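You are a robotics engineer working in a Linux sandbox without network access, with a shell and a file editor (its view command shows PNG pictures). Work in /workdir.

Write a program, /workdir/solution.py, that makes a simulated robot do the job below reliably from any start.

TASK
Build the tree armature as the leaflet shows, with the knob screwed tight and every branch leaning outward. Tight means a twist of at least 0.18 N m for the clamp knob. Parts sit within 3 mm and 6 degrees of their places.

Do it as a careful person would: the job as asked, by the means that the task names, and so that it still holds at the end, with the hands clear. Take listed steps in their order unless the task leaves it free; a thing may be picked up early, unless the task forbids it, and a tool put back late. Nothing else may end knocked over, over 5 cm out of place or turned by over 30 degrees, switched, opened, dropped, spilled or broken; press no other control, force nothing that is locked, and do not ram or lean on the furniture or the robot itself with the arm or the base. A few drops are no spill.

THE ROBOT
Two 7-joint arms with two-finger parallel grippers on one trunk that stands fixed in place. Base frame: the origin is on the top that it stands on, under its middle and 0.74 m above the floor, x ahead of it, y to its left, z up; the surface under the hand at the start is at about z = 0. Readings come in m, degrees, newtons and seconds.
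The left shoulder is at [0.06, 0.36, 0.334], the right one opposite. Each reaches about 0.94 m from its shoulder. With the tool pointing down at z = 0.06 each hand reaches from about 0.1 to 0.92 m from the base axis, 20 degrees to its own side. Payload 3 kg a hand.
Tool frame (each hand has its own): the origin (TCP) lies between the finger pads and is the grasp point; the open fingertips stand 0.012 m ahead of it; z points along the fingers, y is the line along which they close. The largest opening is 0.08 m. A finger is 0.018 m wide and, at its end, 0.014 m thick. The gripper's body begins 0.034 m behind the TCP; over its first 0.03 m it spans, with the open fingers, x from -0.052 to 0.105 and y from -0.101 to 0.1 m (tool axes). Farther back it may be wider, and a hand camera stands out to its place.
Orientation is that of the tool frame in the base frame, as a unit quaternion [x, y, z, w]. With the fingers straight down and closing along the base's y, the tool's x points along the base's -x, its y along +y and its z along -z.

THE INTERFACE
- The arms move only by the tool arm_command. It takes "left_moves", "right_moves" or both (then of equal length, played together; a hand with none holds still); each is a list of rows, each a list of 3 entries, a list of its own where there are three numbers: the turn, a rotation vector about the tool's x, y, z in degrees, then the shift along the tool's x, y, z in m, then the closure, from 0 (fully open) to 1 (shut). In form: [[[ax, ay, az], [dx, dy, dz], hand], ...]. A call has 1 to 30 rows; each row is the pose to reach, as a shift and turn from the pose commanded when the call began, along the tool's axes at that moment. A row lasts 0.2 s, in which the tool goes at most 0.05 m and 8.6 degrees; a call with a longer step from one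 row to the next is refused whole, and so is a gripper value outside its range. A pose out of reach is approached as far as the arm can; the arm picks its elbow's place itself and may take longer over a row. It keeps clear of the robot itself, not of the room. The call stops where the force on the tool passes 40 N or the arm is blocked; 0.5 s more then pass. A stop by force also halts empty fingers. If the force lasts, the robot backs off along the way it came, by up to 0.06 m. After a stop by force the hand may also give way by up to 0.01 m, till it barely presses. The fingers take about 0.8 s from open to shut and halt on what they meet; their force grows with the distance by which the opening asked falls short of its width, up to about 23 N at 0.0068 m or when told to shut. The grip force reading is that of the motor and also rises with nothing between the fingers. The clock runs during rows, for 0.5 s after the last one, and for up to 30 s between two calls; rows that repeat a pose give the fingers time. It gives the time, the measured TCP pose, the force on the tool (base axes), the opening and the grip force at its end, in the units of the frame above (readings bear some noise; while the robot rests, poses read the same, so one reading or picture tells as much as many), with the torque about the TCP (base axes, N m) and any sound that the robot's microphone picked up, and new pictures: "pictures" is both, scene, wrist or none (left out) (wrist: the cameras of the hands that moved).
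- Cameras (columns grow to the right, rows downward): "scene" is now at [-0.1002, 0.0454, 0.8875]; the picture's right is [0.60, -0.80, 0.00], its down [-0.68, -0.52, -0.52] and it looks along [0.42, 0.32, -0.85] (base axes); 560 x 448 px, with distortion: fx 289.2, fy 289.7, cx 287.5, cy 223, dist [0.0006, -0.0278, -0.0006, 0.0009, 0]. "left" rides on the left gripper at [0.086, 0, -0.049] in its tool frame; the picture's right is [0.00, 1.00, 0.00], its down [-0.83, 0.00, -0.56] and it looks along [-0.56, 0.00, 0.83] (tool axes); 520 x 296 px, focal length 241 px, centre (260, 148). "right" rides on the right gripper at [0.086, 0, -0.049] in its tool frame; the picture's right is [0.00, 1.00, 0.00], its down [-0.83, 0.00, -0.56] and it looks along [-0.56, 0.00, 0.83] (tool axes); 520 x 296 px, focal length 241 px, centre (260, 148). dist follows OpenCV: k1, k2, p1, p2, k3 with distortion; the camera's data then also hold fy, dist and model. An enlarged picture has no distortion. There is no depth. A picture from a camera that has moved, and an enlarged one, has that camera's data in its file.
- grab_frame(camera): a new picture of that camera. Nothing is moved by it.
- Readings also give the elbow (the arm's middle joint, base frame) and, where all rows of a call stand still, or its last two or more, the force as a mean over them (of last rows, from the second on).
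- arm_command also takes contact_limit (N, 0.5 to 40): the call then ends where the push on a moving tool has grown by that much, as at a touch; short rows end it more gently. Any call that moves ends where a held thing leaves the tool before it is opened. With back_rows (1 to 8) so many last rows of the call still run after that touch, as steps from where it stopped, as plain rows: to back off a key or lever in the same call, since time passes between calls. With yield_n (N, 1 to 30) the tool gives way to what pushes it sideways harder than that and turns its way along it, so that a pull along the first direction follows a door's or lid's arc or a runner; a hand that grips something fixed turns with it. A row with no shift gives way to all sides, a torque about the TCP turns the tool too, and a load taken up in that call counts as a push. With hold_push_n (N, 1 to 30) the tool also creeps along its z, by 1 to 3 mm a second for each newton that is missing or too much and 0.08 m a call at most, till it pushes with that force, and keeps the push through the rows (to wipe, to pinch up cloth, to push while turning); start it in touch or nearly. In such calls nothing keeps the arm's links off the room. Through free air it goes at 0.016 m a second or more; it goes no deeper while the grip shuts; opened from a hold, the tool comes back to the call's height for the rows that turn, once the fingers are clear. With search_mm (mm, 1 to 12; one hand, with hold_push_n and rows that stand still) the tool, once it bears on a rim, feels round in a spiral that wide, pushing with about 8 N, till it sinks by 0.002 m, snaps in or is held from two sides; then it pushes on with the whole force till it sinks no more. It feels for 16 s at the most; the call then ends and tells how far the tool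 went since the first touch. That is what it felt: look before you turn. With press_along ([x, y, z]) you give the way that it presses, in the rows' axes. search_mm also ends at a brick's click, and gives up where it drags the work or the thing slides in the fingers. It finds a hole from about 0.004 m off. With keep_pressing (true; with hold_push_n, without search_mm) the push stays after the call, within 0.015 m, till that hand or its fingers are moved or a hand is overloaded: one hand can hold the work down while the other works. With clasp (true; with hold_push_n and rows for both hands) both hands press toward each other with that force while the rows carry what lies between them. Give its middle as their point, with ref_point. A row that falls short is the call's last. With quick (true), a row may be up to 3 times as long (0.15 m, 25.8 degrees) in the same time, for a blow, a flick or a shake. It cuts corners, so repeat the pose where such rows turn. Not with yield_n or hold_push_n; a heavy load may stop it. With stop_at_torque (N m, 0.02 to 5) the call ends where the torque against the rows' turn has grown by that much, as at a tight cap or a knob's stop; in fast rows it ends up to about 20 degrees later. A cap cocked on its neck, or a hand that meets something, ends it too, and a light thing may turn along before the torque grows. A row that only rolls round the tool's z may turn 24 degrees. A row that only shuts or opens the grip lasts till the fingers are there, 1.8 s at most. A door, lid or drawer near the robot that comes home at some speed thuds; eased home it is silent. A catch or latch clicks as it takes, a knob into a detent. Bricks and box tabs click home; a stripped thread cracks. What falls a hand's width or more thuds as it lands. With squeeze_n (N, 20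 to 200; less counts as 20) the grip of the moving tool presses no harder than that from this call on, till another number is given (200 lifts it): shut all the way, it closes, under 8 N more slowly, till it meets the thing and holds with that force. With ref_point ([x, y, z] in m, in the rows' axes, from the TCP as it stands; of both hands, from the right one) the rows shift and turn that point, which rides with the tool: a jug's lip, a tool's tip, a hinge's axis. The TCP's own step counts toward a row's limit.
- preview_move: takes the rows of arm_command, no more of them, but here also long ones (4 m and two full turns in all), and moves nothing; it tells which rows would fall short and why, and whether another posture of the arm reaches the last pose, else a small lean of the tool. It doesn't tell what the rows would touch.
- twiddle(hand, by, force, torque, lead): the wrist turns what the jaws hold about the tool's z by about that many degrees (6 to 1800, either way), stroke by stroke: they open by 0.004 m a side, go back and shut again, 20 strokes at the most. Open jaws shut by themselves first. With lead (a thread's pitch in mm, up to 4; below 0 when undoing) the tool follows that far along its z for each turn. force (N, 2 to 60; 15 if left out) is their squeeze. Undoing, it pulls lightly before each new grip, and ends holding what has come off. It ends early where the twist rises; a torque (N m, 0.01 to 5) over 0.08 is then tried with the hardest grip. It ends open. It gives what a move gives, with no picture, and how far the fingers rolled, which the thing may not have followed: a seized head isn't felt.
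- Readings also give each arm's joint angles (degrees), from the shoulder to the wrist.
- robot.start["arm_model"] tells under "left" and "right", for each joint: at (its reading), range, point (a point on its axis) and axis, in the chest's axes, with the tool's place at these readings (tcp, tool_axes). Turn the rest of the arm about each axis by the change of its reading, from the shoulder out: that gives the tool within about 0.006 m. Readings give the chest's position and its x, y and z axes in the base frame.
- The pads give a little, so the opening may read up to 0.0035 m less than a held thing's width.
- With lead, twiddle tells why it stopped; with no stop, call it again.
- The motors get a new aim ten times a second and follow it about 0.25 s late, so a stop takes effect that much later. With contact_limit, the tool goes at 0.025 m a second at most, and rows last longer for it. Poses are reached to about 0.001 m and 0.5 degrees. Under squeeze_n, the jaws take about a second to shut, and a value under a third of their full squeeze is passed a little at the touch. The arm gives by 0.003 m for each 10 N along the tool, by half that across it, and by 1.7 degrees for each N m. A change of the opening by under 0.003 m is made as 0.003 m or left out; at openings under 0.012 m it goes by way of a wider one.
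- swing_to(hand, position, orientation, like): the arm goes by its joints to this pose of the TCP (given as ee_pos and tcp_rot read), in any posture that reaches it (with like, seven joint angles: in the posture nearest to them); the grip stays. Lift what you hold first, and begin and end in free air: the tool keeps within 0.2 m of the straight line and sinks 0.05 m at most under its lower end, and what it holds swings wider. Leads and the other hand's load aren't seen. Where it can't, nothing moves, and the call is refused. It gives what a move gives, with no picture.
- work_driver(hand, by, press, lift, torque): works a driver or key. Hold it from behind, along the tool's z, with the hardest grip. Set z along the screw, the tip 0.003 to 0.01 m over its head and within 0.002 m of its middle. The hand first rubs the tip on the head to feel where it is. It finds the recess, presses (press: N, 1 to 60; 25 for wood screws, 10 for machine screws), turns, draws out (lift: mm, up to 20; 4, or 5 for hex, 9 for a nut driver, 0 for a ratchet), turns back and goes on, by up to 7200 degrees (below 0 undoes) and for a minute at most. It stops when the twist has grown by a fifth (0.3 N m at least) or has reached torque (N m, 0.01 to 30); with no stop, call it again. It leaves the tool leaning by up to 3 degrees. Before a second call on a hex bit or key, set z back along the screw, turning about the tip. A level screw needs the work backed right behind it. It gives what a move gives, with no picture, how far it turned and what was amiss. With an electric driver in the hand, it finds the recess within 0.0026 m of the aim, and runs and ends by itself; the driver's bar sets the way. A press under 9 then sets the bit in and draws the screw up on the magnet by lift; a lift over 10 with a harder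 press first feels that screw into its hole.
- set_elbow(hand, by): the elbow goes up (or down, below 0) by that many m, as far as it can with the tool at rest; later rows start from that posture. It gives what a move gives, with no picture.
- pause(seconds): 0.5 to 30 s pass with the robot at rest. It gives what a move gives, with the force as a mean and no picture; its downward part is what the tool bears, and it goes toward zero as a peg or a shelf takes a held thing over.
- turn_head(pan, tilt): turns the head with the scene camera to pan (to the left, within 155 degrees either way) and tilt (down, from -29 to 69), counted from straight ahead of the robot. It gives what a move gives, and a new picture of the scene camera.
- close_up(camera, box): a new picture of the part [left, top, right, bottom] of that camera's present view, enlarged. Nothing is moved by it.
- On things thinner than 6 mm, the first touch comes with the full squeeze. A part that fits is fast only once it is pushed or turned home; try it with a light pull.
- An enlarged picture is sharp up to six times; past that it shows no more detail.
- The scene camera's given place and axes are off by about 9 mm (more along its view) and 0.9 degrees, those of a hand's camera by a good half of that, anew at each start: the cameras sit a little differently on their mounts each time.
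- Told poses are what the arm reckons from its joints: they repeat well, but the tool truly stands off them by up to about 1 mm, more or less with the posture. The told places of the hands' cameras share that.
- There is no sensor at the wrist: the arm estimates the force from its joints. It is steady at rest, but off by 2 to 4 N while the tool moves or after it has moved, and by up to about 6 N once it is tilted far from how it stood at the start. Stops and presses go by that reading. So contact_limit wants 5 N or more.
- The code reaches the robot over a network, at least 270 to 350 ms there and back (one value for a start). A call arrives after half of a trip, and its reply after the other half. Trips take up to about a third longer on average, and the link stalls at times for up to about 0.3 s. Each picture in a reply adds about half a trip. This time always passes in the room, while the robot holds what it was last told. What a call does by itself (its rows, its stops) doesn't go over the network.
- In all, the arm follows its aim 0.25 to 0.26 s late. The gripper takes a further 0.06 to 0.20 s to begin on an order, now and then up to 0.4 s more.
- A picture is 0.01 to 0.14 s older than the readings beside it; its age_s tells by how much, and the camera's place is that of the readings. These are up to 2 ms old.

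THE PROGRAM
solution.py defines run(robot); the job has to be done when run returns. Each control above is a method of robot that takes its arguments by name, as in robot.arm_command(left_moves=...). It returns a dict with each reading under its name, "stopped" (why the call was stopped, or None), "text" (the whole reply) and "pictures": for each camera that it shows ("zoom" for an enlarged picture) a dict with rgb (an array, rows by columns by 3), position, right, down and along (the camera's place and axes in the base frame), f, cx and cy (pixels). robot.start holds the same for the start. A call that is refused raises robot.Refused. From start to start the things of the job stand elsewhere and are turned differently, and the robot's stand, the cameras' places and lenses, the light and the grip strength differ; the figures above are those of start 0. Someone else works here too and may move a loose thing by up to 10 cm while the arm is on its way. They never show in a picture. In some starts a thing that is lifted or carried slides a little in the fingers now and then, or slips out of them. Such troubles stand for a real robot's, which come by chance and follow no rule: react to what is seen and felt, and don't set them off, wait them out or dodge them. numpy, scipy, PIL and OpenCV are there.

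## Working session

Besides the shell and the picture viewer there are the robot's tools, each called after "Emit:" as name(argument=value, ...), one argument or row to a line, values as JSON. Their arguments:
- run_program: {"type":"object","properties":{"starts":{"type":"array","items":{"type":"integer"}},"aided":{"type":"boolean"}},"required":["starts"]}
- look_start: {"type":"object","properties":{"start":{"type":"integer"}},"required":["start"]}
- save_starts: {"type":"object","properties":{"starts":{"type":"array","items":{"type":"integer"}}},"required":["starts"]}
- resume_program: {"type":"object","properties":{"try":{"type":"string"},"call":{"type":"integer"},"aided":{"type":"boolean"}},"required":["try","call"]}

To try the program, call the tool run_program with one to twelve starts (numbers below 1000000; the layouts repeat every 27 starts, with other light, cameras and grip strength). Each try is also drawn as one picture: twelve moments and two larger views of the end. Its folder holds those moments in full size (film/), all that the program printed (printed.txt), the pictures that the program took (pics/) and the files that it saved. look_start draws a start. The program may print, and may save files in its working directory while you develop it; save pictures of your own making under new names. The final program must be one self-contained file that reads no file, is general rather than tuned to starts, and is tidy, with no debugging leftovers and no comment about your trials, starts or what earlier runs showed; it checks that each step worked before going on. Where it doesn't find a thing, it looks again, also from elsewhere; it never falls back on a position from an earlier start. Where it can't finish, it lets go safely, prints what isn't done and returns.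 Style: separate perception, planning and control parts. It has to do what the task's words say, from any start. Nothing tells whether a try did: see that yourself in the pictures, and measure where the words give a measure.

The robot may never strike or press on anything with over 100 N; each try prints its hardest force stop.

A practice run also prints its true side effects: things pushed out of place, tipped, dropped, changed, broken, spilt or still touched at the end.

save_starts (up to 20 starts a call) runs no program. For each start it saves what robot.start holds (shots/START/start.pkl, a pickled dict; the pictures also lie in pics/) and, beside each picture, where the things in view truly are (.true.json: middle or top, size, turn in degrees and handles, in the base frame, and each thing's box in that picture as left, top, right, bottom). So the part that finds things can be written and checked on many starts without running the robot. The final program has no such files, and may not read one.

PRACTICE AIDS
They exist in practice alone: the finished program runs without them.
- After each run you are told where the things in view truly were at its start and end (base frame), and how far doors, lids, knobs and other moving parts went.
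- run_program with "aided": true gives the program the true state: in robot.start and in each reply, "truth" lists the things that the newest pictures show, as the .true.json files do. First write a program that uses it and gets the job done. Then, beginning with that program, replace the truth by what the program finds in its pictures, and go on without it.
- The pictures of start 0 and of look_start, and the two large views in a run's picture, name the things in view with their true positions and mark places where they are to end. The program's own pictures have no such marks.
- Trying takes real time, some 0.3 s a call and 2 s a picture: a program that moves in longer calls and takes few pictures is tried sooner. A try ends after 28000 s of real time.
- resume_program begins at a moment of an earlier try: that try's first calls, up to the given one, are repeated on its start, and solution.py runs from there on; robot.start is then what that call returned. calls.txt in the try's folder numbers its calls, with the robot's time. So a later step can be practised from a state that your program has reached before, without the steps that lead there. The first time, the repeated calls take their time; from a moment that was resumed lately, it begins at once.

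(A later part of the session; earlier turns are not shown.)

View /workdir/tmp/leaf.png

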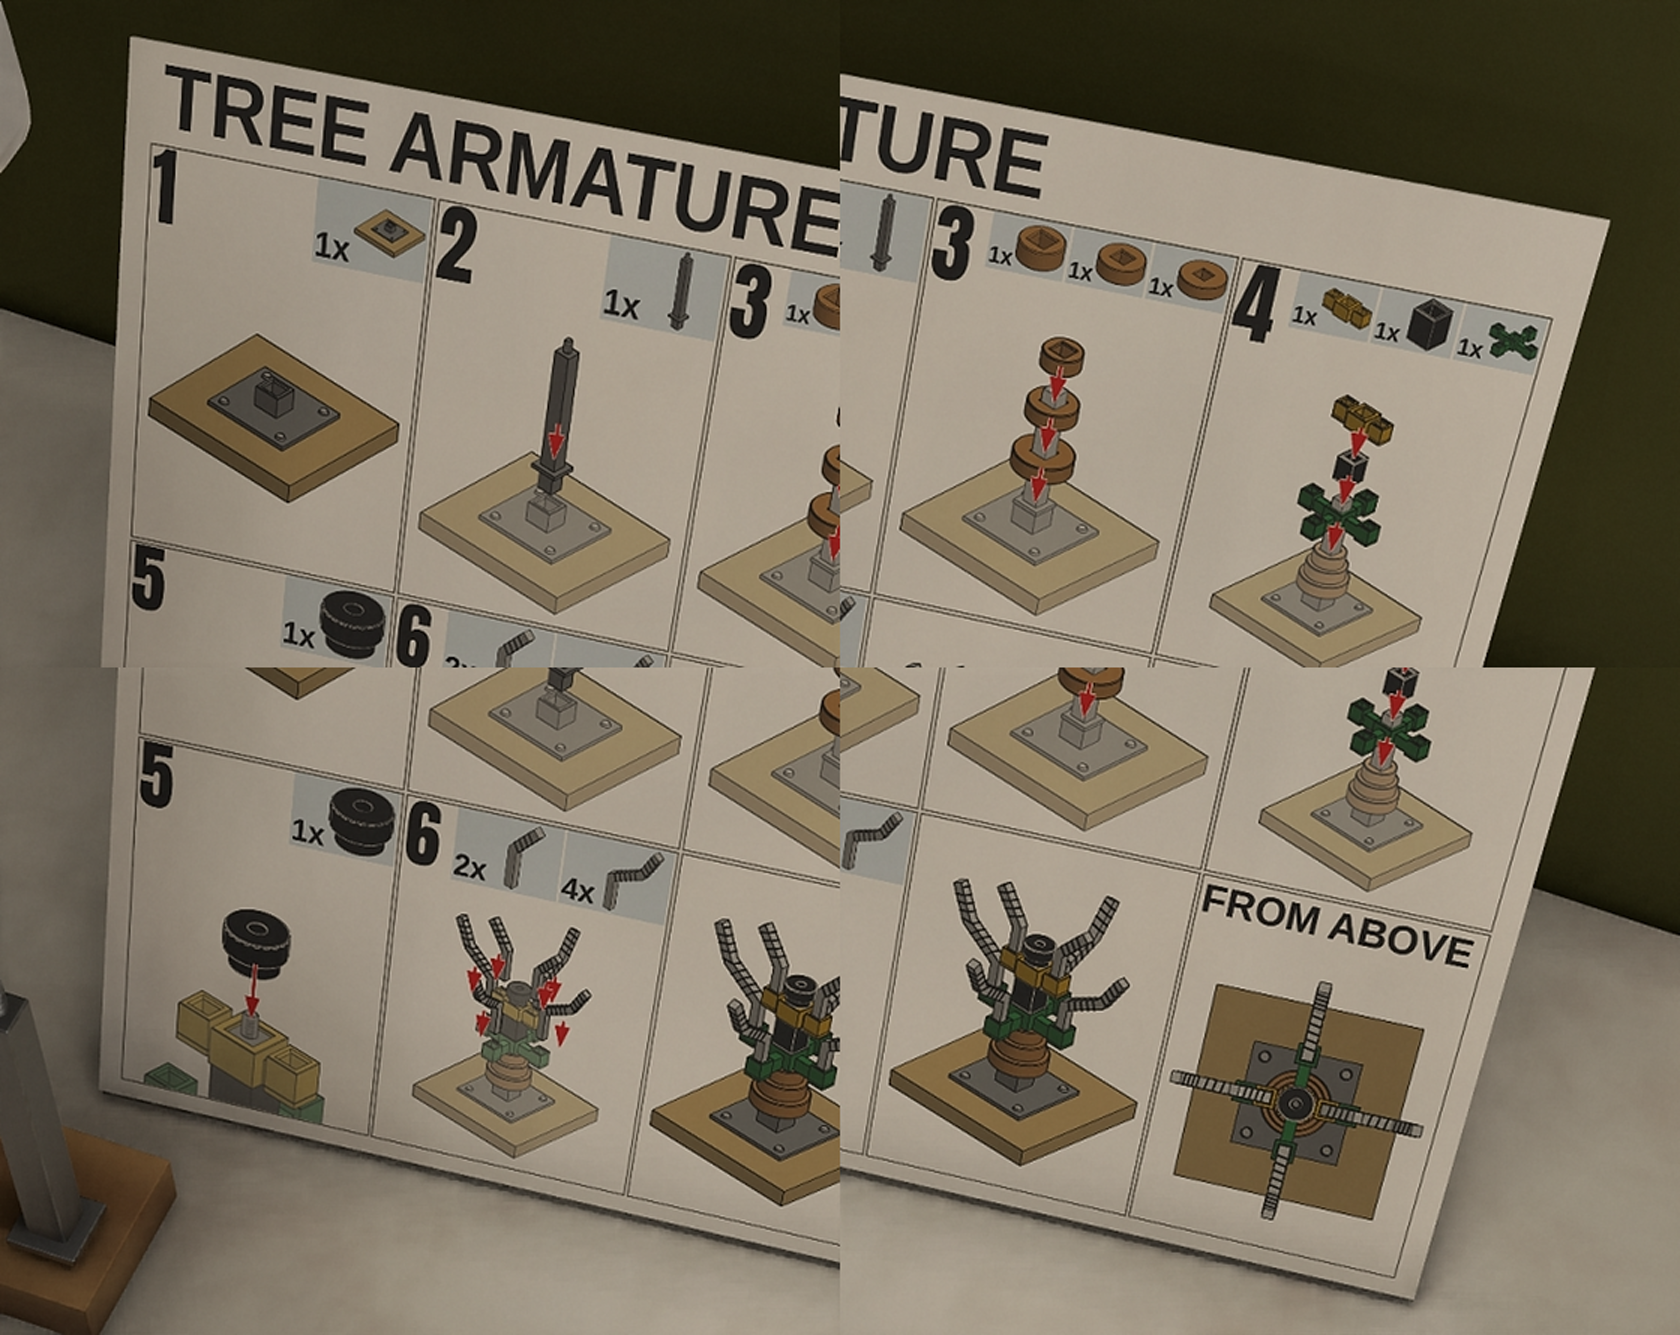

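View /workdir/tmp/parts.png

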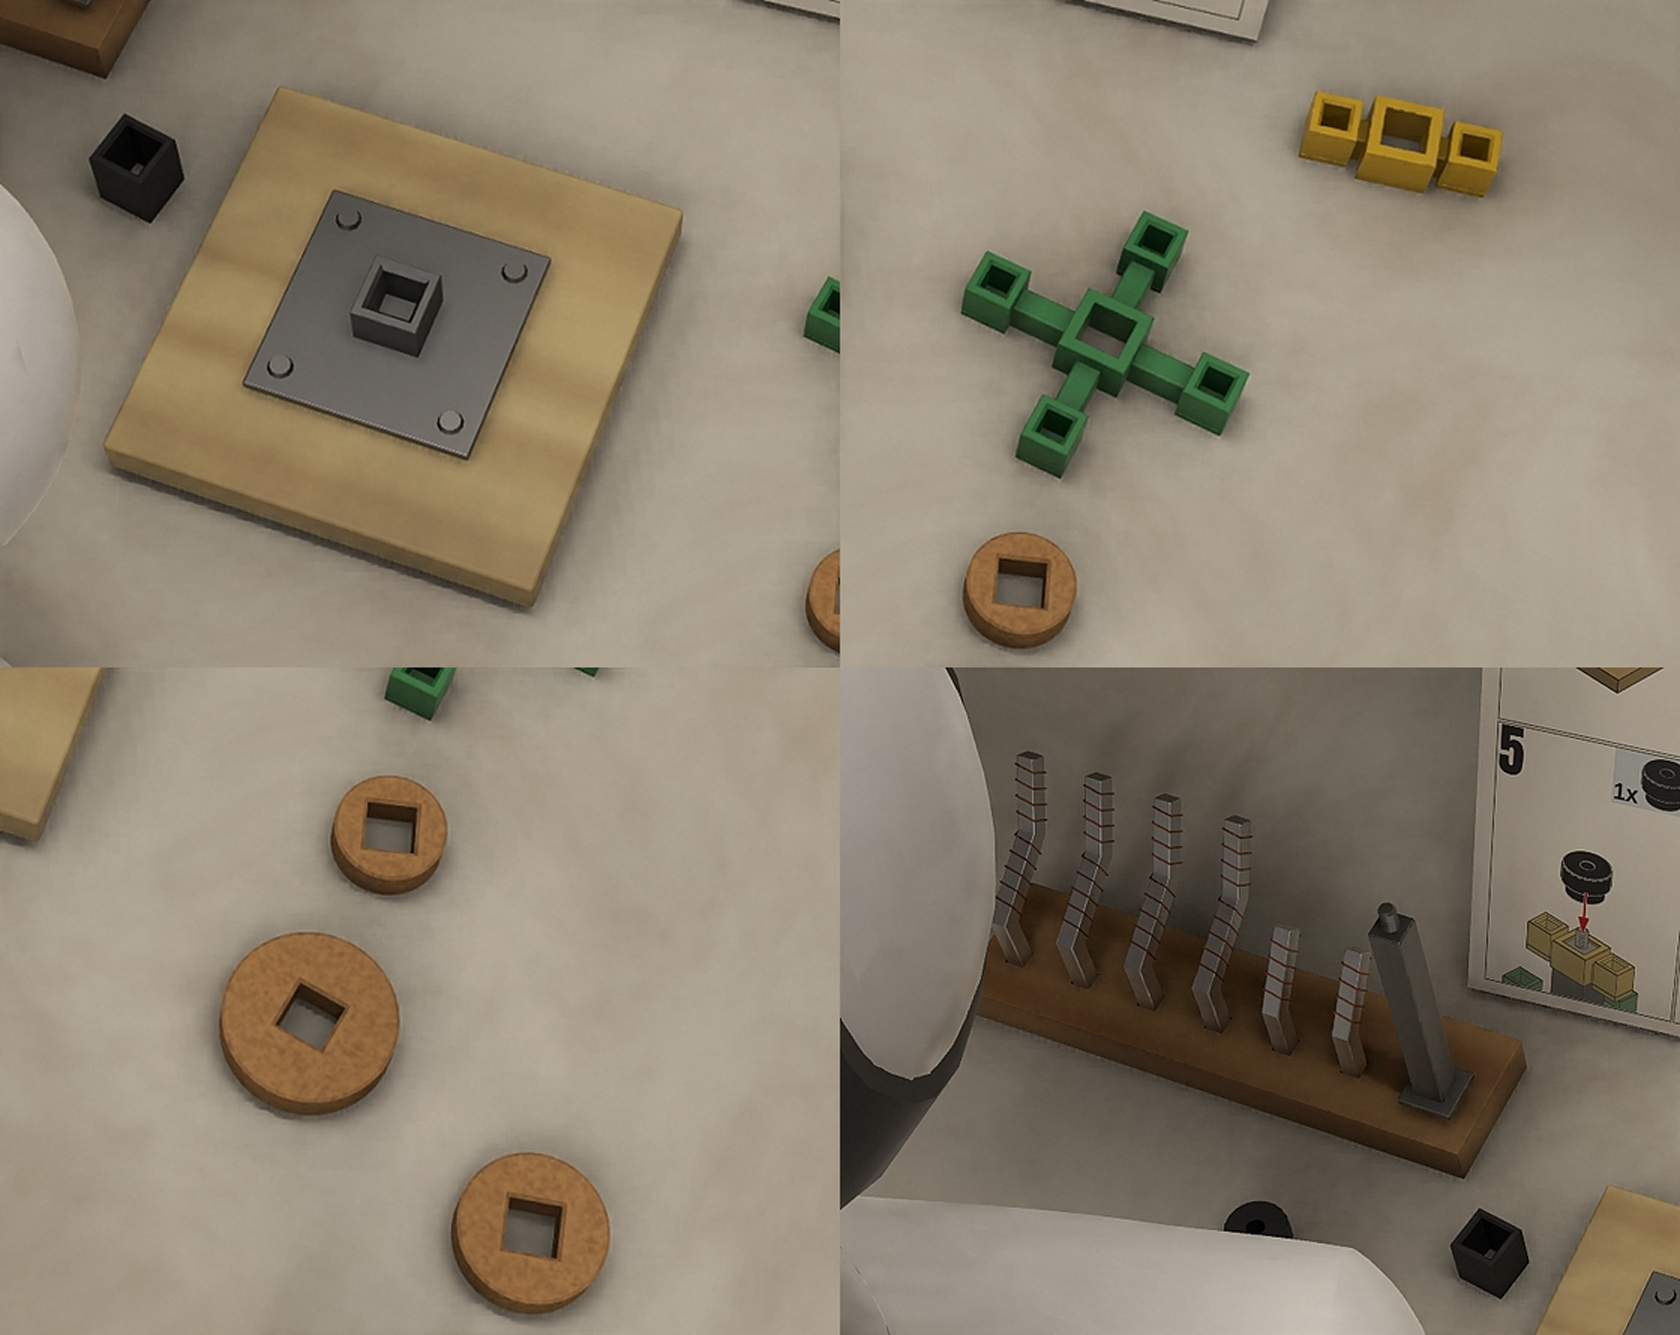

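```bash
cd /workdir; python3 -c "
import pickle, numpy as np
from scipy.spatial.transform import Rotation as R
np.set_printoptions(precision=4,suppress=True,linewidth=200)
for s in range(14):
    d=pickle.load(open(f'shots/{s}/start.pkl','rb'))
    print(s, d['left_ee_pos'], d['right_ee_pos'], d['head pan, tilt'], d['chest position'], d['pictures']['scene']['position'], d['pictures']['scene']['f'])
    for h in ['left','right']:
        p=d['pictures'][h]; Rt=R.from_quat(d[h+'_tcp_rot']).as_matrix()
        print('   ',h, Rt.T@(p['position']-d[h+'_ee_pos']), Rt.T@p['along'], p['f'],p['cx'],p['cy'],p.get('dist'), p['rgb'].mean((0,1)))
"; cat runs/003_start3/printed.txt | head -30
```

```text
0 [0.3882, 0.5449, 0.2815] [0.6061, 0.0128, 0.3461] [37.2, 58.5] [-0.0, 0.0, 0.3339] [-0.1002  0.0454  0.8875] 289.2
    left [ 0.0852 -0.0009 -0.0478] [-0.5629  0.0006  0.8265] 241.2 260.0 148.0 None [97.9052 92.014  83.5605]
    right [ 0.0861  0.0006 -0.0495] [-0.5626  0.0008  0.8267] 241.2 260.0 148.0 None [81.7585 81.869  70.5416]
1 [0.4493, 0.5327, 0.3531] [0.561, 0.0661, 0.249] [28.5, 62.5] [-0.0, -0.0001, 0.334] [-0.0988  0.0333  0.8824] 283.1
    left [ 0.0861 -0.0008 -0.0476] [-0.5617  0.0002  0.8273] 241.2 260.0 148.0 None [125.4786 113.0129  93.6455]
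    right [ 0.0859  0.0004 -0.0494] [-0.5618 -0.0003  0.8272] 241.2 260.0 148.0 None [117.2705 106.5646  90.9602]
2 [0.4633, 0.4864, 0.3436] [0.5416, 0.0289, 0.2626] [25.8, 60.9] [0.0001, -0.0001, 0.3339] [-0.0953  0.0312  0.8843] 312.7
    left [ 0.0848 -0.0006 -0.048 ] [-0.5622  0.0002  0.827 ] 241.2 260.0 148.0 None [102.8076  92.7917  79.8014]
    right [ 0.0862  0.0001 -0.0497] [-0.5621 -0.0007  0.8271] 241.2 260.0 148.0 None [131.8137 123.0909 106.2584]
3 [0.4242, 0.5199, 0.3396] [0.5575, 0.0522, 0.3199] [24.7, 62.8] [-0.0001, 0.0001, 0.3341] [-0.0971  0.029   0.882 ] 288.0
    left [ 0.0849  0.0003 -0.048 ] [-0.5619  0.0012  0.8272] 241.2 260.0 148.0 None [106.2424  95.0427  81.2886]
    right [ 0.0866  0.0001 -0.0493] [-0.5613  0.0002  0.8276] 241.2 260.0 148.0 None [107.8346  99.2128  82.7888]
4 [0.193, 0.7585, 0.3456] [0.5525, 0.0904, 0.3284] [22.5, 61.1] [0.0001, -0.0001, 0.3341] [-0.0938  0.0274  0.8841] 317.0
    left [ 0.0873  0.0004 -0.0482] [-0.5628  0.      0.8266] 241.2 260.0 148.0 None [133.2415 113.809   88.3354]
    right [ 0.0857 -0.0002 -0.0493] [-0.5628  0.0009  0.8266] 241.2 260.0 148.0 None [117.554  108.6428  89.7074]
5 [0.3859, 0.5439, 0.2732] [0.5938, 0.0048, 0.275] [42.7, 62.6] [0.0001, 0.0001, 0.3342] [-0.1089  0.0471  0.8822] 285.7
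    left [ 0.0858  0.001  -0.0481] [-0.5623 -0.0004  0.827 ] 241.2 260.0 148.0 None [118.8144 103.9492  87.5556]
    right [ 0.0862 -0.0002 -0.0494] [-0.5621 -0.0008  0.8271] 241.2 260.0 148.0 None [109.0457  98.1223  79.1506]
6 [0.4552, 0.5121, 0.3208] [0.4843, 0.0275, 0.267] [28.5, 60.2] [0.0, -0.0, 0.3339] [-0.096   0.0347  0.8853] 305.4
    left [ 0.0873 -0.0006 -0.0476] [-0.5607 -0.0006  0.828 ] 241.2 260.0 148.0 None [107.0975  97.4324  82.9927]
    right [ 0.0855  0.0002 -0.0494] [-0.561   0.      0.8278] 241.2 260.0 148.0 None [118.5107 111.5224  94.4884]
7 [0.3664, 0.5628, 0.2658] [0.554, 0.081, 0.2901] [18.4, 61.5] [0.0001, 0.0, 0.3338] [-0.0927  0.0225  0.8837] 281.2
    left [ 0.0852  0.0008 -0.0477] [-0.5614 -0.0002  0.8275] 241.2 260.0 148.0 None [120.3017 108.1753  91.1267]
    right [ 0.0863 -0.0003 -0.0495] [-0.5619 -0.0008  0.8272] 241.2 260.0 148.0 None [138.1254 128.0005 108.558 ]
8 [0.3534, 0.5224, 0.3522] [0.6337, 0.0019, 0.3463] [19.6, 61.7] [-0.0001, 0.0, 0.334] [-0.0933  0.0238  0.8834] 290.5
    left [ 0.0872  0.0004 -0.0478] [-0.5627 -0.0005  0.8267] 241.2 260.0 148.0 None [101.8688  94.9856  81.9097]
    right [ 0.0858 -0.0003 -0.0494] [-0.5626  0.0001  0.8268] 241.2 260.0 148.0 None [113.9392 102.8201  85.2439]
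9 [0.3538, 0.48, 0.2603] [0.5198, 0.007, 0.2794] [22.5, 62.9] [0.0001, 0.0, 0.3341] [-0.0962  0.0265  0.8819] 286.0
    left [ 0.0847 -0.0002 -0.0478] [-0.5632 -0.0003  0.8263] 241.2 260.0 148.0 None [114.8261  89.5043  71.8249]
    right [ 0.0866  0.0002 -0.0495] [-0.5634 -0.0012  0.8262] 241.2 260.0 148.0 None [126.0101 115.0841  99.5456]
10 [0.4589, 0.4905, 0.3418] [0.4797, 0.0717, 0.2691] [24.6, 61.3] [-0.0001, -0.0001, 0.3341] [-0.0952  0.0297  0.8838] 315.3
    left [ 0.0872 -0.0003 -0.0479] [-0.5618 -0.0005  0.8272] 241.2 260.0 148.0 None [114.276  105.736   88.0616]
    right [ 0.0857 -0.0001 -0.0493] [-0.5619 -0.0018  0.8273] 241.2 260.0 148.0 None [158.3817 146.8309 124.4552]
11 [0.4673, 0.4989, 0.353] [0.5491, 0.1096, 0.3188] [22.2, 61.3] [0.0001, -0.0, 0.3342] [-0.0941  0.027   0.8839] 301.5
    left [ 0.0868 -0.0008 -0.048 ] [-0.5636  0.0011  0.8261] 241.2 260.0 148.0 None [109.6767  99.9891  85.4132]
    right [ 0.0857  0.     -0.0492] [-0.5644  0.0018  0.8256] 241.2 260.0 148.0 None [128.2628 119.0195 111.1362]
12 [0.4143, 0.5528, 0.3177] [0.5705, -0.0001, 0.269] [45.9, 56.6] [-0.0, -0.0001, 0.334] [-0.1061  0.0557  0.8899] 282.6
    left [ 0.0849 -0.0002 -0.0481] [-0.5632  0.001   0.8263] 241.2 260.0 148.0 None [123.5667 108.9509  87.9217]
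    right [ 0.0863  0.     -0.0494] [-0.5638  0.0011  0.826 ] 241.2 260.0 148.0 None [117.229  107.6373  85.2167]
13 [0.4236, 0.5145, 0.2531] [0.5787, 0.0302, 0.3294] [22.5, 59.4] [-0.0002, -0.0, 0.3341] [-0.0917  0.0282  0.8863] 312.6
    left [ 0.0872 -0.0001 -0.0479] [-0.5622 -0.0005  0.827 ] 241.2 260.0 148.0 None [123.9166 112.2242  89.9985]
    right [ 0.0855  0.0001 -0.0496] [-0.5624 -0.0013  0.8269] 241.2 260.0 148.0 None [103.6078  91.9267  73.0189]
clock: 2.6
left_ee_pos: [0.424, 0.5202, 0.3394]
left_tcp_rot: [0.002, 1.0, 0.0, -0.001]
left_contact_force: [-0.3, -0.4, 0.4]
left_wrist_torque: [0.01, 0.0, -0.03]
left_grip_width: 0.0799
left_gripper_force: 0.0
left_joint angles: [-28.2, -26.6, 4.1, 144.5, 2.0, 62.2, -25.6]
left_elbow: [0.0031, 0.323, 0.6532]
right_ee_pos: [0.5573, -0.2162, 0.32]
right_tcp_rot: [0.0, 1.0, 0.0, 0.0]
right_contact_force: [0.1, -0.4, -0.5]
right_wrist_torque: [-0.01, -0.05, -0.13]
right_grip_width: 0.0799
right_gripper_force: 0.0
right_joint angles: [21.7, -4.3, -5.5, 125.5, -0.5, 58.8, 16.5]
right_elbow: [0.117, -0.346, 0.6551]
right joints allow a turn about the tool's z of: [100.0, -220.0]
chest position: [-0.0001, 0.0001, 0.3341]
chest axes: [[1.0, 0.0, 0.0], [0.0, 1.0, 0.0], [0.0, 0.0, 1.0]]
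head pan, tilt: [24.7, 62.8]
all (445, 560, 3) {'position': array([-0.0971,  0.0289,  0.882 ]), 'right': array([ 0.4175, -0.9087,  0.    ]), 'down': array([-0.808 , -0.3712, -0.4574]), 'along': array([ 0.4157,  0.191 , -0.8892]), 'f': 985.0, 'cx': 211.5, 'cy': 540.9, 'age_s': 0.079}
a (445, 560, 3) {'position': array([-0.0971,  0.0289,  0.882 ]), 'right': array([ 0.4175, -0.9087,  0.    ]), 'down': array([-0.808 , -0.3712, -0.4574]), 'along': array([ 0.4157,  0.191 , -0.8892]), 'f': 1881.0, 'cx': 368.7, 'cy': 986.0, 'age_s': 0.092}
b (445, 560, 3) {'position': array([-0.0971,  0.0289,  0.882 ]), 'right': array([ 0.4175, -0.9087,  0.    ]), 'down': array([-0.808 , -0.3712, -0.4575]), 'along': array([ 0.4157,  0.191 , -0.8892]), 'f': 1881.0, 'cx': -56.7, 'cy': 947.0, 'age_s': 0.089}
c (445, 560, 3) {'position': array([-0.0971,  0.0289,  0.882 ]), 'right': array([ 0.4175, -0.9087,  0.    ]), 'down': array([-0.808 , -0.3712, -0.4575]), 'along': array([ 0.4157,  0.191 , -0.8892]), 'f': 1888.7, 'cx': 375.2, 'cy': 674.5, 'age_s': 0.106}
d (445, 560, 3) {'position': array([-0.0971,  0.0289,  0.882 ]), 'right': array([ 0.4175, -0.9087,  0.    ]), 'down': array([-0.808 , -0.3712, -0.4575]), 'along': array([ 0.4157,  0.191 , -0.8892]), 'f': 1891.4, 'cx': -25.3, 'cy': 648.4, 'age_s': 0.089}
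board (445, 560, 3) {'position': array([-0.0971,  0.0289,  0.882 ]), 'right': array([ 0.4175, -0.9087,  0.    ]), 'down': array([-0.808 , -0.3712, -0.4574]), 'along': array([ 0.4157,  0.191 , -0.8892]), 'f': 1714.3, 'cx': 354.4, 'cy': 255.2, 'age_s': 0.086}
hubs (445, 560, 3) {'position': array([-0.0971,  0.0289,  0.882 ]), 'right': array([ 0.4175, -0.9087,  0.    ]), 'down': array([-0.808 , -0.3712, -0.4575]), 'along': array([ 0.4157,  0.191 , -0.8892]), 'f': 1792.6, 'cx': -108.8, 'cy': 241.2, 'age_s': 0.082}
rings (445, 560, 3) {'position': array([-0.0971,  0.0289,  0.882 ]), 'right': array([ 0.4175, -0.9087,  0.    ]), 'down': array([-0.808 , -0.3712, -0.4575]), 'along': array([ 0.4157,  0.191 , -0.8892]), 'f': 1835.8, 'cx': 25.0, 'cy': -44.7, 'age_s': 0.099}
holder (445, 560, 3) {'position': array([-0.0971,  0.0289,  0.882 ]), 'right': array([ 0.4175, -0.9087,  0.    ]), 'down': array([-0.808 , -0.3712, -0.4575]), 'along': array([ 0.4157,  0.191 , -0.8892]), 'f': 1424.4, 'cx': 651.9, 'cy': 509.5, 'age_s': 0.102}
```

View /workdir/runs/003_start3/film.png

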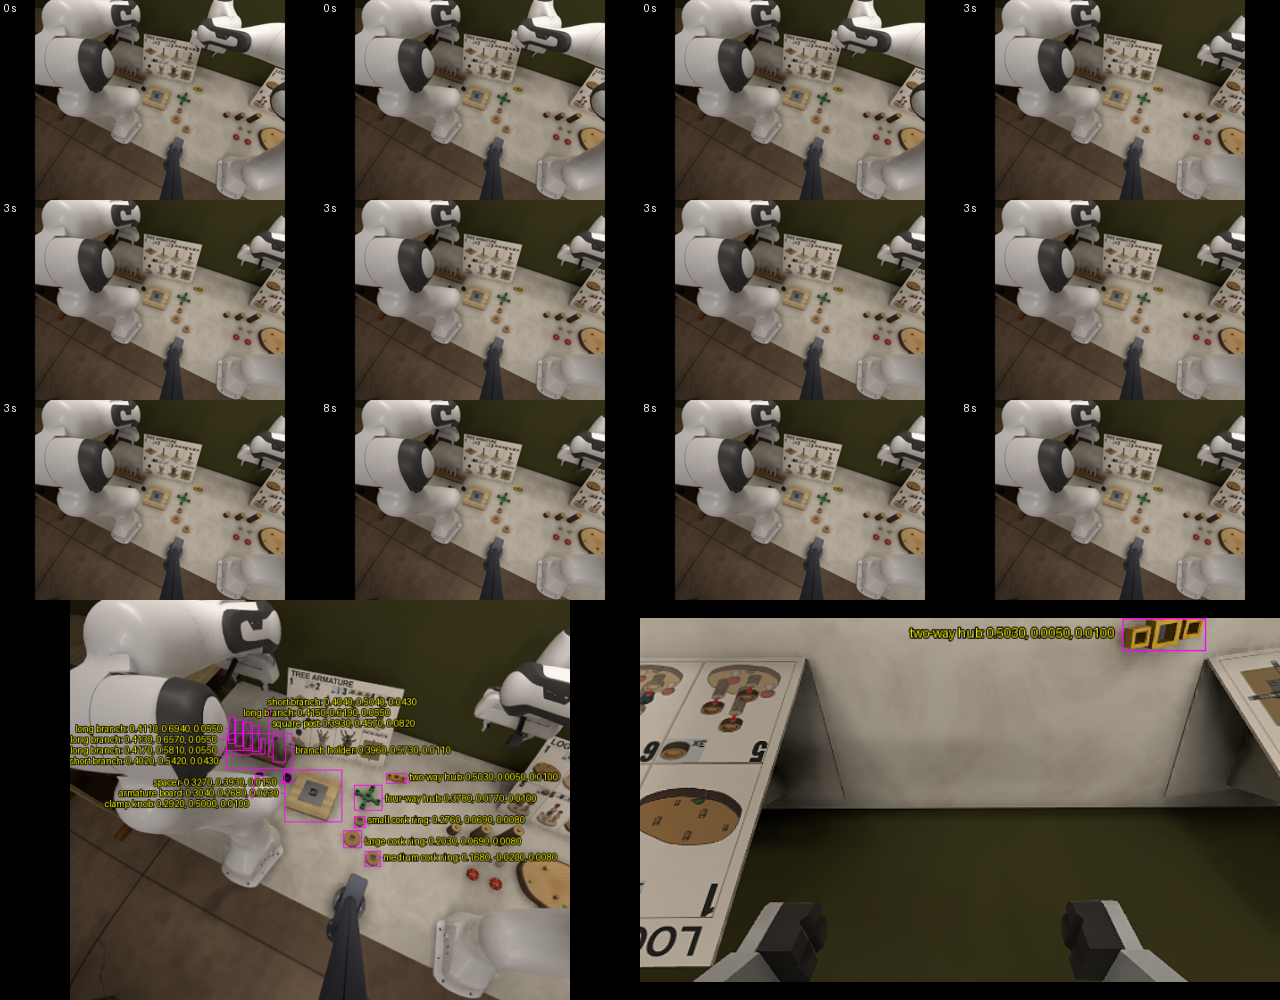

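```bash
cd /workdir; mkdir -p dev; cat > dev/kin0.py <<'EOF'
import numpy as np, pickle
from scipy.spatial.transform import Rotation as Rot
def rodr(a,t):
    K=np.array([[0,-a[2],a[1]],[a[2],0,-a[0]],[-a[1],a[0],0]])
    return np.eye(3)+np.sin(t)*K+(1-np.cos(t))*K@K
class Kin:
    def __init__(s,start,h):
        m=start['arm_model'][h]
        C=np.array(start['chest axes']).T; c=np.array(start['chest position'])
        s.q0=np.radians(m['at']); s.lim=np.radians(m['range'])
        s.P=np.array(m['point'])@C.T+c; s.A=np.array(m['axis'])@C.T; s.A/=np.linalg.norm(s.A,axis=1)[:,None]
        s.t=C@m['tcp']+c; s.R=Rot.from_matrix(C@np.array(m['tool_axes']).T).as_matrix()
    def fk(s,q):
        R=np.eye(3); t=np.zeros(3); P=[];A=[]
        for i in range(7):
            P.append(R@s.P[i]+t);A.append(R@s.A[i])
            Ri=rodr(s.A[i],q[i]-s.q0[i]); t=t+R@(s.P[i]-Ri@s.P[i]); R=R@Ri
        return R@s.t+t,R@s.R,np.array(P),np.array(A)
    def ik(s,p,Rg,q,it=80,marg=np.radians(2)):
        q=q.copy()
        for _ in range(it):
            t,R,P,A=s.fk(q)
            e=np.r_[p-t,0.3*Rot.from_matrix(Rg@R.T).as_rotvec()]
            if np.linalg.norm(e)<2e-4: return q,True
            J=np.vstack([np.cross(A,t-P).T,0.3*A.T])
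            free=np.ones(7,bool)
            for k in range(3):
                Jf=J*free
                dq=Jf.T@np.linalg.solve(Jf@Jf.T+1e-4*np.eye(6),e)
                bad=((q<=s.lim[:,0]+marg+1e-6)&(dq<0))|((q>=s.lim[:,1]-marg-1e-6)&(dq>0))
                if not (bad&free).any(): break
                free&=~bad
            dq*=min(1,0.3/ (np.abs(dq).max()+1e-9))
            q=np.clip(q+dq,s.lim[:,0]+marg,s.lim[:,1]-marg)
        return q,False
def down(yaw):
    # camera (tool x) towards world direction yaw
    c,s=np.cos(np.radians(yaw)),np.sin(np.radians(yaw))
    return np.array([[c,s,0],[s,-c,0],[0,0,-1.]])
if __name__=='__main__':
    np.set_printoptions(precision=3,suppress=True,linewidth=200)
    d=pickle.load(open('shots/3/start.pkl','rb'))
    k=Kin(d,'left'); rng=np.random.default_rng(0)
    for z in [0.015,0.14,0.22]:
      for r in [0.14,0.16,0.18,0.2,0.22,0.24,0.26,0.28,0.3]:
        sols=[]
        for i in range(60):
            q,ok=k.ik(np.array([0.06+r,0.36,z]),down(180),rng.uniform(k.lim[:,0],k.lim[:,1]) if i else k.q0)
            if ok: sols.append(q)
        sols.sort(key=lambda q:np.linalg.norm(q-k.q0))
        print(z,r,len(sols), np.degrees(sols[0]).round() if sols else None, k.fk(sols[0])[2][[3,4]].ravel() if sols else None)
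EOF
python3 dev/kin0.py
```

```text
0.015 0.14 25 [  50.   18.  -22.  172.  142.   11. -114.] [0.194 0.251 0.611 0.236 0.28  0.222]
0.015 0.16 31 [ 63.  20. -32. 172. 131.  14. -99.] [0.177 0.225 0.608 0.233 0.273 0.222]
0.015 0.18 29 [ 61.  20. -32. 170. 125.  13. -94.] [0.182 0.228 0.607 0.247 0.272 0.222]
0.015 0.2 28 [  29.   18.   -8.  164.  131.    3. -110.] [0.221 0.285 0.609 0.29  0.277 0.222]
0.015 0.22 29 [-71. -55. 117. 172. 112.  52. -61.] [0.036 0.071 0.483 0.238 0.283 0.222]
0.015 0.24 36 [-35.  26.  48. 171.  65. -21. -54.] [0.251 0.419 0.593 0.248 0.289 0.222]
0.015 0.26 41 [-23.  22.  36. 169.  64. -14. -51.] [0.244 0.384 0.603 0.265 0.291 0.222]
0.015 0.28 40 [ -6.  17.  13. 171.  25.  -9. -19.] [0.23  0.36  0.613 0.257 0.332 0.222]
0.015 0.3 32 [ -1.  17.   4. 169.  11.  -6.  -8.] [0.231 0.357 0.612 0.273 0.347 0.222]
0.14 0.14 0 None None
0.14 0.16 4 [  66.  -25.  -49.  172.  142.  -31. -126.] [0.082 0.463 0.643 0.272 0.289 0.347]
0.14 0.18 9 [  50.  -14.  -41.  165.  159.  -27. -152.] [0.092 0.407 0.656 0.317 0.318 0.347]
0.14 0.2 8 [  77.  -21.  -63.  165.  142.  -31. -130.] [0.114 0.453 0.643 0.317 0.293 0.347]
0.14 0.22 8 [  70.   -9.  -63.  158.  162.  -27. -157.] [0.124 0.398 0.652 0.361 0.326 0.347]
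0.14 0.24 8 [ -89.   17.  100.  156.  146.  -31. -139.] [0.143 0.436 0.641 0.366 0.302 0.347]
0.14 0.26 3 [ 101.  -15.  -92.  152.  150.  -31. -145.] [0.157 0.426 0.639 0.392 0.309 0.347]
0.14 0.28 34 [-53. -48.  72. 172.  66.  50. -43.] [-0.009  0.14   0.565  0.276  0.3    0.347]
0.14 0.3 24 [-37. -25.  48. 172.  38.  31. -25.] [0.031 0.262 0.644 0.281 0.323 0.347]
0.22 0.14 0 None None
0.22 0.16 0 None None
0.22 0.18 0 None None
0.22 0.2 0 None None
0.22 0.22 0 None None
0.22 0.24 0 None None
0.22 0.26 24 [-49. -74.  59. 172.  57.  78. -42.] [-0.076  0.094  0.465  0.255  0.301  0.427]
0.22 0.28 31 [-31. -49.  38. 172.  35.  55. -25.] [-0.08   0.216  0.592  0.26   0.323  0.427]
0.22 0.3 21 [-14. -37.  17. 170.  14.  47. -10.] [-0.058  0.304  0.633  0.273  0.344  0.427]
```

```bash
cd /workdir; cat > dev/ex.py <<'EOF'
import numpy as np, cv2, pickle, time, sys
from scipy.spatial.transform import Rotation as Rot
from kin0 import Kin, down
np.set_printoptions(precision=4,suppress=True,linewidth=200)
def tilt(R,deg): return R@Rot.from_euler('y',deg,degrees=True).as_matrix()
class X:
    def __init__(s,robot):
        s.r=robot; s.st=robot.start; s.grip={h:float(np.clip(1-s.st[h+'_grip_width']/0.08,0,1)) for h in('left','right')}; s.log=[]
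        d=pickle.load(open('/workdir/shots/3/start.pkl','rb'))
        s.k={h:Kin(d,h) for h in('left','right')}
        s.truth=s.st.get('truth')
    def upd(s,r):
        if 'left_ee_pos' in r: s.st=r
        if r.get('truth'): s.truth=r['truth']
        return r
    def pose(s,h): return np.array(s.st[h+'_ee_pos']),Rot.from_quat(s.st[h+'_tcp_rot']).as_matrix()
    def move(s,h,p=None,R=None,grip=None,step=0.04,**kw):
        p0,R0=s.pose(h); p=p0 if p is None else np.array(p,float); R=R0 if R is None else R
        if grip is not None: s.grip[h]=grip
        d=R0.T@(p-p0); w=Rot.from_matrix(R0.T@R).as_rotvec(degrees=True)
        n=int(max(1,np.ceil(np.linalg.norm(d)/step),np.ceil(np.linalg.norm(w)/8)))
        rows=[[list(w*(i+1)/n),list(d*(i+1)/n),s.grip[h]] for i in range(n)]
        r=s.upd(s.r.arm_command(**{h+'_moves':rows},**kw))
        p1,R1=s.pose(h)
        print(h,'t',r['clock'],'at',p1,'err',(p1-p)*1000,np.round(Rot.from_matrix(R1@R.T).as_rotvec(degrees=True),2),'q',r[h+'_joint angles'],'F',r[h+'_contact_force'],'w',r[h+'_grip_width'],r['stopped'])
        return r
    def swing(s,h,p,R,like=None):
        kw={} if like is None else dict(like=list(like))
        r=s.upd(s.r.swing_to(hand=h,position=list(p),orientation=list(Rot.from_matrix(R).as_quat()),**kw))
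        p1,R1=s.pose(h)
        print(h,'swing t',r['clock'],'err',(p1-p)*1000,'q',r[h+'_joint angles'],r['stopped'])
        return r
    def shot(s,name,cam,box=None):
        if box is None: r=s.r.grab_frame(camera=cam); p=r['pictures'][cam]
        else: r=s.r.close_up(camera=cam,box=[int(b) for b in box]); p=r['pictures']['zoom']
        s.upd(r)
        s.log.append(dict(name=name,cam=cam,pic=p,st={k:v for k,v in s.st.items() if k!='pictures'},keys=list(r)))
        cv2.imwrite(f'x_{name}.png',p['rgb'][:,:,::-1])
        pickle.dump(s.log,open('log.pkl','wb'))
        return p
    def zoom(s,name,cam,pt,z=3):
        p,R=s.pose(cam); c=p+R@[0.086,0,-0.049]
        Rc=R@np.array([[0,1,0],[-0.827,0,-0.562],[-0.562,0,0.827]]).T
        v=Rc.T@(np.array(pt)-c); u=241.2*v[:2]/v[2]+[260,148]
        hw,hh=260/z,148/z
        u=np.clip(u,[hw,hh],[520-hw,296-hh])
        return s.shot(name,cam,[u[0]-hw,u[1]-hh,u[0]+hw,u[1]+hh])
EOF
cat > solution.py <<'EOF'
import sys; sys.path.insert(0,'/workdir/dev')
from ex import *
def run(robot):
    x=X(robot); t0=time.time()
    print(x.truth)
    x.move('right',[0.42,-0.05,0.30])
    x.move('left',[0.40,0.30,0.30])
    x.shot('scene','scene')
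    # look at the left gripper with the right camera
    R=tilt(down(-90),0)
    x.move('right',[0.42,-0.05,0.30],down(-90))
    x.move('right',[0.40,0.02,0.32],tilt(down(-90),-50))
    x.shot('grip_side','right')
    x.zoom('grip_side_z','right',[0.38,0.30,0.34],2)
    x.move('left',None,down(90),grip=0.7)
    x.shot('grip_front','right')
    x.zoom('grip_front_z','right',[0.40,0.30,0.33],2)
    x.move('left',None,down(180),grip=0)
    x.shot('fing_open','left')
    x.move('left',grip=1)
    x.shot('fing_shut','left')
    x.shot('fing_shut_z','left',[190,200,330,296])
    x.move('left',[0.42,0.50,0.30],down(180),grip=0)
    x.move('right',[0.40,0.02,0.25],down(-90))
    x.move('right',[0.33,0.2,0.16],down(-90))
    x.shot('board1','right'); x.zoom('board1z','right',[0.304,0.268,0.03],3)
    x.move('right',[0.30,0.27,0.10],down(-90))
    x.shot('board2','right'); x.zoom('board2z','right',[0.304,0.268,0.03],3)
    x.move('right',[0.30,0.27,0.10],down(0))
    x.shot('board3','right'); x.zoom('board3z','right',[0.304,0.268,0.03],3)
    print(x.log[-1]['keys'], time.time()-t0)
EOF
```

```text
(no output)
```

Emit:
run_program(
  starts=[3],
  aided=true,
)

```text
start 3: the program ran to its end; ended at 37 s after 26 calls; force stops 0; side effects: none; picture: runs/004_start3/film.png
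truly, at the start (base frame, m): armature board middle [0.304, 0.268, 0.023], turned -86.0 degrees; square post middle [0.393, 0.457, 0.082], turned -87.0 degrees; large cork ring middle [0.203, 0.069, 0.008], turned -97.0 degrees; medium cork ring middle [0.168, -0.02, 0.008], turned -77.0 degrees; small cork ring middle [0.276, 0.069, 0.008], turned -73.0 degrees; four-way hub middle [0.378, 0.077, 0.01], turned -94.0 degrees; spacer middle [0.327, 0.393, 0.015], turned -96.0 degrees; two-way hub middle [0.503, 0.005, 0.01], turned -81.0 degrees; long branch middle [0.411, 0.694, 0.055], turned 3.0 degrees; long branch middle [0.413, 0.657, 0.055], turned 3.0 degrees; long branch middle [0.415, 0.619, 0.055], turned 3.0 degrees; long branch middle [0.417, 0.581, 0.055], turned 3.0 degrees; short branch middle [0.402, 0.542, 0.043], turned 3.0 degrees; short branch middle [0.404, 0.504, 0.043], turned 3.0 degrees; clamp knob middle [0.292, 0.5, 0.01], turned -146.0 degrees; branch holder middle [0.396, 0.573, 0.011], turned -87.0 degrees
truly, at the end (base frame, m): armature board middle [0.304, 0.268, 0.023], turned -86.0 degrees; square post middle [0.393, 0.457, 0.082], turned -87.0 degrees; large cork ring middle [0.203, 0.069, 0.008], turned -97.0 degrees; medium cork ring middle [0.168, -0.02, 0.008], turned -77.0 degrees; small cork ring middle [0.276, 0.069, 0.008], turned -73.0 degrees; four-way hub middle [0.378, 0.077, 0.01], turned -94.0 degrees; spacer middle [0.327, 0.393, 0.015], turned -96.0 degrees; two-way hub middle [0.503, 0.005, 0.01], turned -81.0 degrees; long branch middle [0.411, 0.694, 0.055], turned 3.0 degrees; long branch middle [0.413, 0.657, 0.055], turned 3.0 degrees; long branch middle [0.415, 0.619, 0.055], turned 3.0 degrees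; long branch middle [0.417, 0.581, 0.055], turned 3.0 degrees; short branch middle [0.402, 0.542, 0.043], turned 3.0 degrees; short branch middle [0.404, 0.504, 0.043], turned 3.0 degrees; clamp knob middle [0.292, 0.5, 0.01], turned -146.0 degrees; armature leaflet middle [0.594, 0.291, 0.133], turned -82.0 degrees
.01, 0.077], 'yaw': 3.0, 'tilt': 3, 'foot_top_z': [0.004, 0.082]}, {'name': 'short branch', 'centre': [0.404, 0.504, 0.043], 'size': [0.034, 0.01, 0.077], 'yaw': 3.0, 'tilt': 3, 'foot_top_z': [0.004, 0.082]}, {'name': 'clamp knob', 'centre': [0.292, 0.5, 0.01], 'size': [0.03, 0.03, 0.02], 'yaw': -146.0, 'tilt': 0, 'foot_top_z': [0.0, 0.02]}, {'name': 'branch holder', 'centre': [0.396, 0.573, 0.011], 'size': [0.28, 0.073, 0.022], 'yaw': -87.0, 'tilt': 0, 'foot_top_z': [0.0, 0.022]}]
right t 1.9 at [ 0.4199 -0.05    0.2998] err [-0.1  0.  -0.2] [ 0.11 -0.11 -0.11] q [35.5, -10.3, 5.1, 135.3, 1.1, 54.8, 39.9] F [0.4, 0.1, 0.1] w 0.0799 None
left t 3.9 at [0.4005 0.3002 0.2997] err [ 0.5  0.2 -0.3] [ 0.23 -0.    0.23] q [-13.3, -37.2, 22.7, 156.2, 15.4, 59.8, -2.8] F [-1.1, 1.9, 0.3] w 0.0799 None
right t 7.7 at [ 0.4199 -0.0498  0.3   ] err [-0.1  0.2  0. ] [-0.08  0.08  0.32] q [41.5, -10.1, -0.7, 135.1, -0.1, 55.2, -49.4] F [-0.3, -0.6, 0.1] w 0.0799 None
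right t 9.9 at [0.4003 0.0202 0.32  ] err [0.3 0.2 0. ] [ 0.01 -0.52 -0.42] q [62.8, -14.8, -18.4, 145.1, 72.1, 30.4, -105.6] F [0.5, -1.9, -1.1] w 0.0799 None
left t 14.2 at [0.4005 0.3    0.2997] err [ 0.  -0.2  0.1] [ 0.08  0.08 -0.16] q [5.4, -34.6, 4.5, 156.6, 3.0, 58.1, -82.7] F [0.5, 0.2, -0.2] w 0.0242 None
left t 18.6 at [0.4008 0.3001 0.3   ] err [0.3 0.1 0.3] [0.   0.23 0.23] q [-12.7, -37.0, 22.1, 156.1, 15.2, 59.9, -2.3] F [0.8, -0.2, 0.3] w 0.0799 None
left t 21.2 at [0.4008 0.3    0.2998] err [ 0.  -0.1 -0.2] [ 0.   -0.    0.11] q [-12.7, -36.9, 22.1, 156.1, 15.2, 59.8, -2.2] F [0.8, 0.3, 0.0] w 0.0 None
left t 24.6 at [0.42   0.5005 0.2998] err [ 0.   0.5 -0.2] [-0.   -0.34  0.  ] q [-26.9, -26.5, 5.4, 150.5, 3.1, 55.7, -23.8] F [-1.8, -1.5, -0.8] w 0.0799 None
right t 26.8 at [0.3995 0.02   0.2495] err [-0.5  0.  -0.5] [ 0.08  0.24 -0.16] q [51.0, -0.4, -2.8, 132.1, 0.3, 48.4, -41.9] F [0.5, -0.2, 1.1] w 0.0799 None
right t 29.0 at [0.3286 0.1999 0.1597] err [-1.4 -0.1 -0.3] [-0.16 -0.    0.16] q [62.2, 24.8, 2.3, 111.2, -1.5, 44.1, -24.8] F [0.4, -1.0, 0.4] w 0.0799 None
right t 31.7 at [0.3005 0.2705 0.1007] err [0.5 0.5 0.7] [-0.    0.16 -0.08] q [66.2, 38.8, 3.3, 97.6, -2.8, 43.7, -19.1] F [0.7, -0.7, 0.0] w 0.0799 None
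right t 36.0 at [0.3008 0.2689 0.0999] err [ 0.8 -1.1 -0.1] [-0.11  0.11  0.  ] q [51.5, 40.8, 19.9, 97.4, -18.2, 45.1, -100.0] F [0.6, -1.2, -0.9] w 0.0799 None
['stopped', 'text', '3.01 times; it has an f, cx and cy of its own', 'truth', 'pictures'] 58.07215166091919
```

```bash
cd /workdir; cat > dev/mont.py <<'EOF'
import sys, cv2, numpy as np
# usage: mont.py out cols scale files...
out,cols,sc=sys.argv[1],int(sys.argv[2]),float(sys.argv[3])
ims=[]
for f in sys.argv[4:]:
    im=cv2.imread(f); im=cv2.resize(im,None,fx=sc,fy=sc,interpolation=cv2.INTER_CUBIC if sc>=1 else cv2.INTER_AREA)
    cv2.putText(im,f.split('/')[-1][:-4],(4,14),0,0.45,(0,255,255),1); ims.append(im)
H=max(i.shape[0] for i in ims);W=max(i.shape[1] for i in ims)
rows=(len(ims)+cols-1)//cols
m=np.zeros((rows*H,cols*W,3),np.uint8)
for k,i in enumerate(ims): m[k//cols*H:k//cols*H+i.shape[0],k%cols*W:k%cols*W+i.shape[1]]=i
cv2.imwrite(out,m)
EOF
cd runs/004_start3; python3 ../../dev/mont.py /workdir/tmp/a.png 3 1.0 x_grip_side.png x_grip_side_z.png x_grip_front.png x_grip_front_z.png x_fing_open.png x_fing_shut.png x_fing_shut_z.png x_board1.png x_board1z.png x_board2.png x_board2z.png x_board3z.png
```

```text
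(no output)
```

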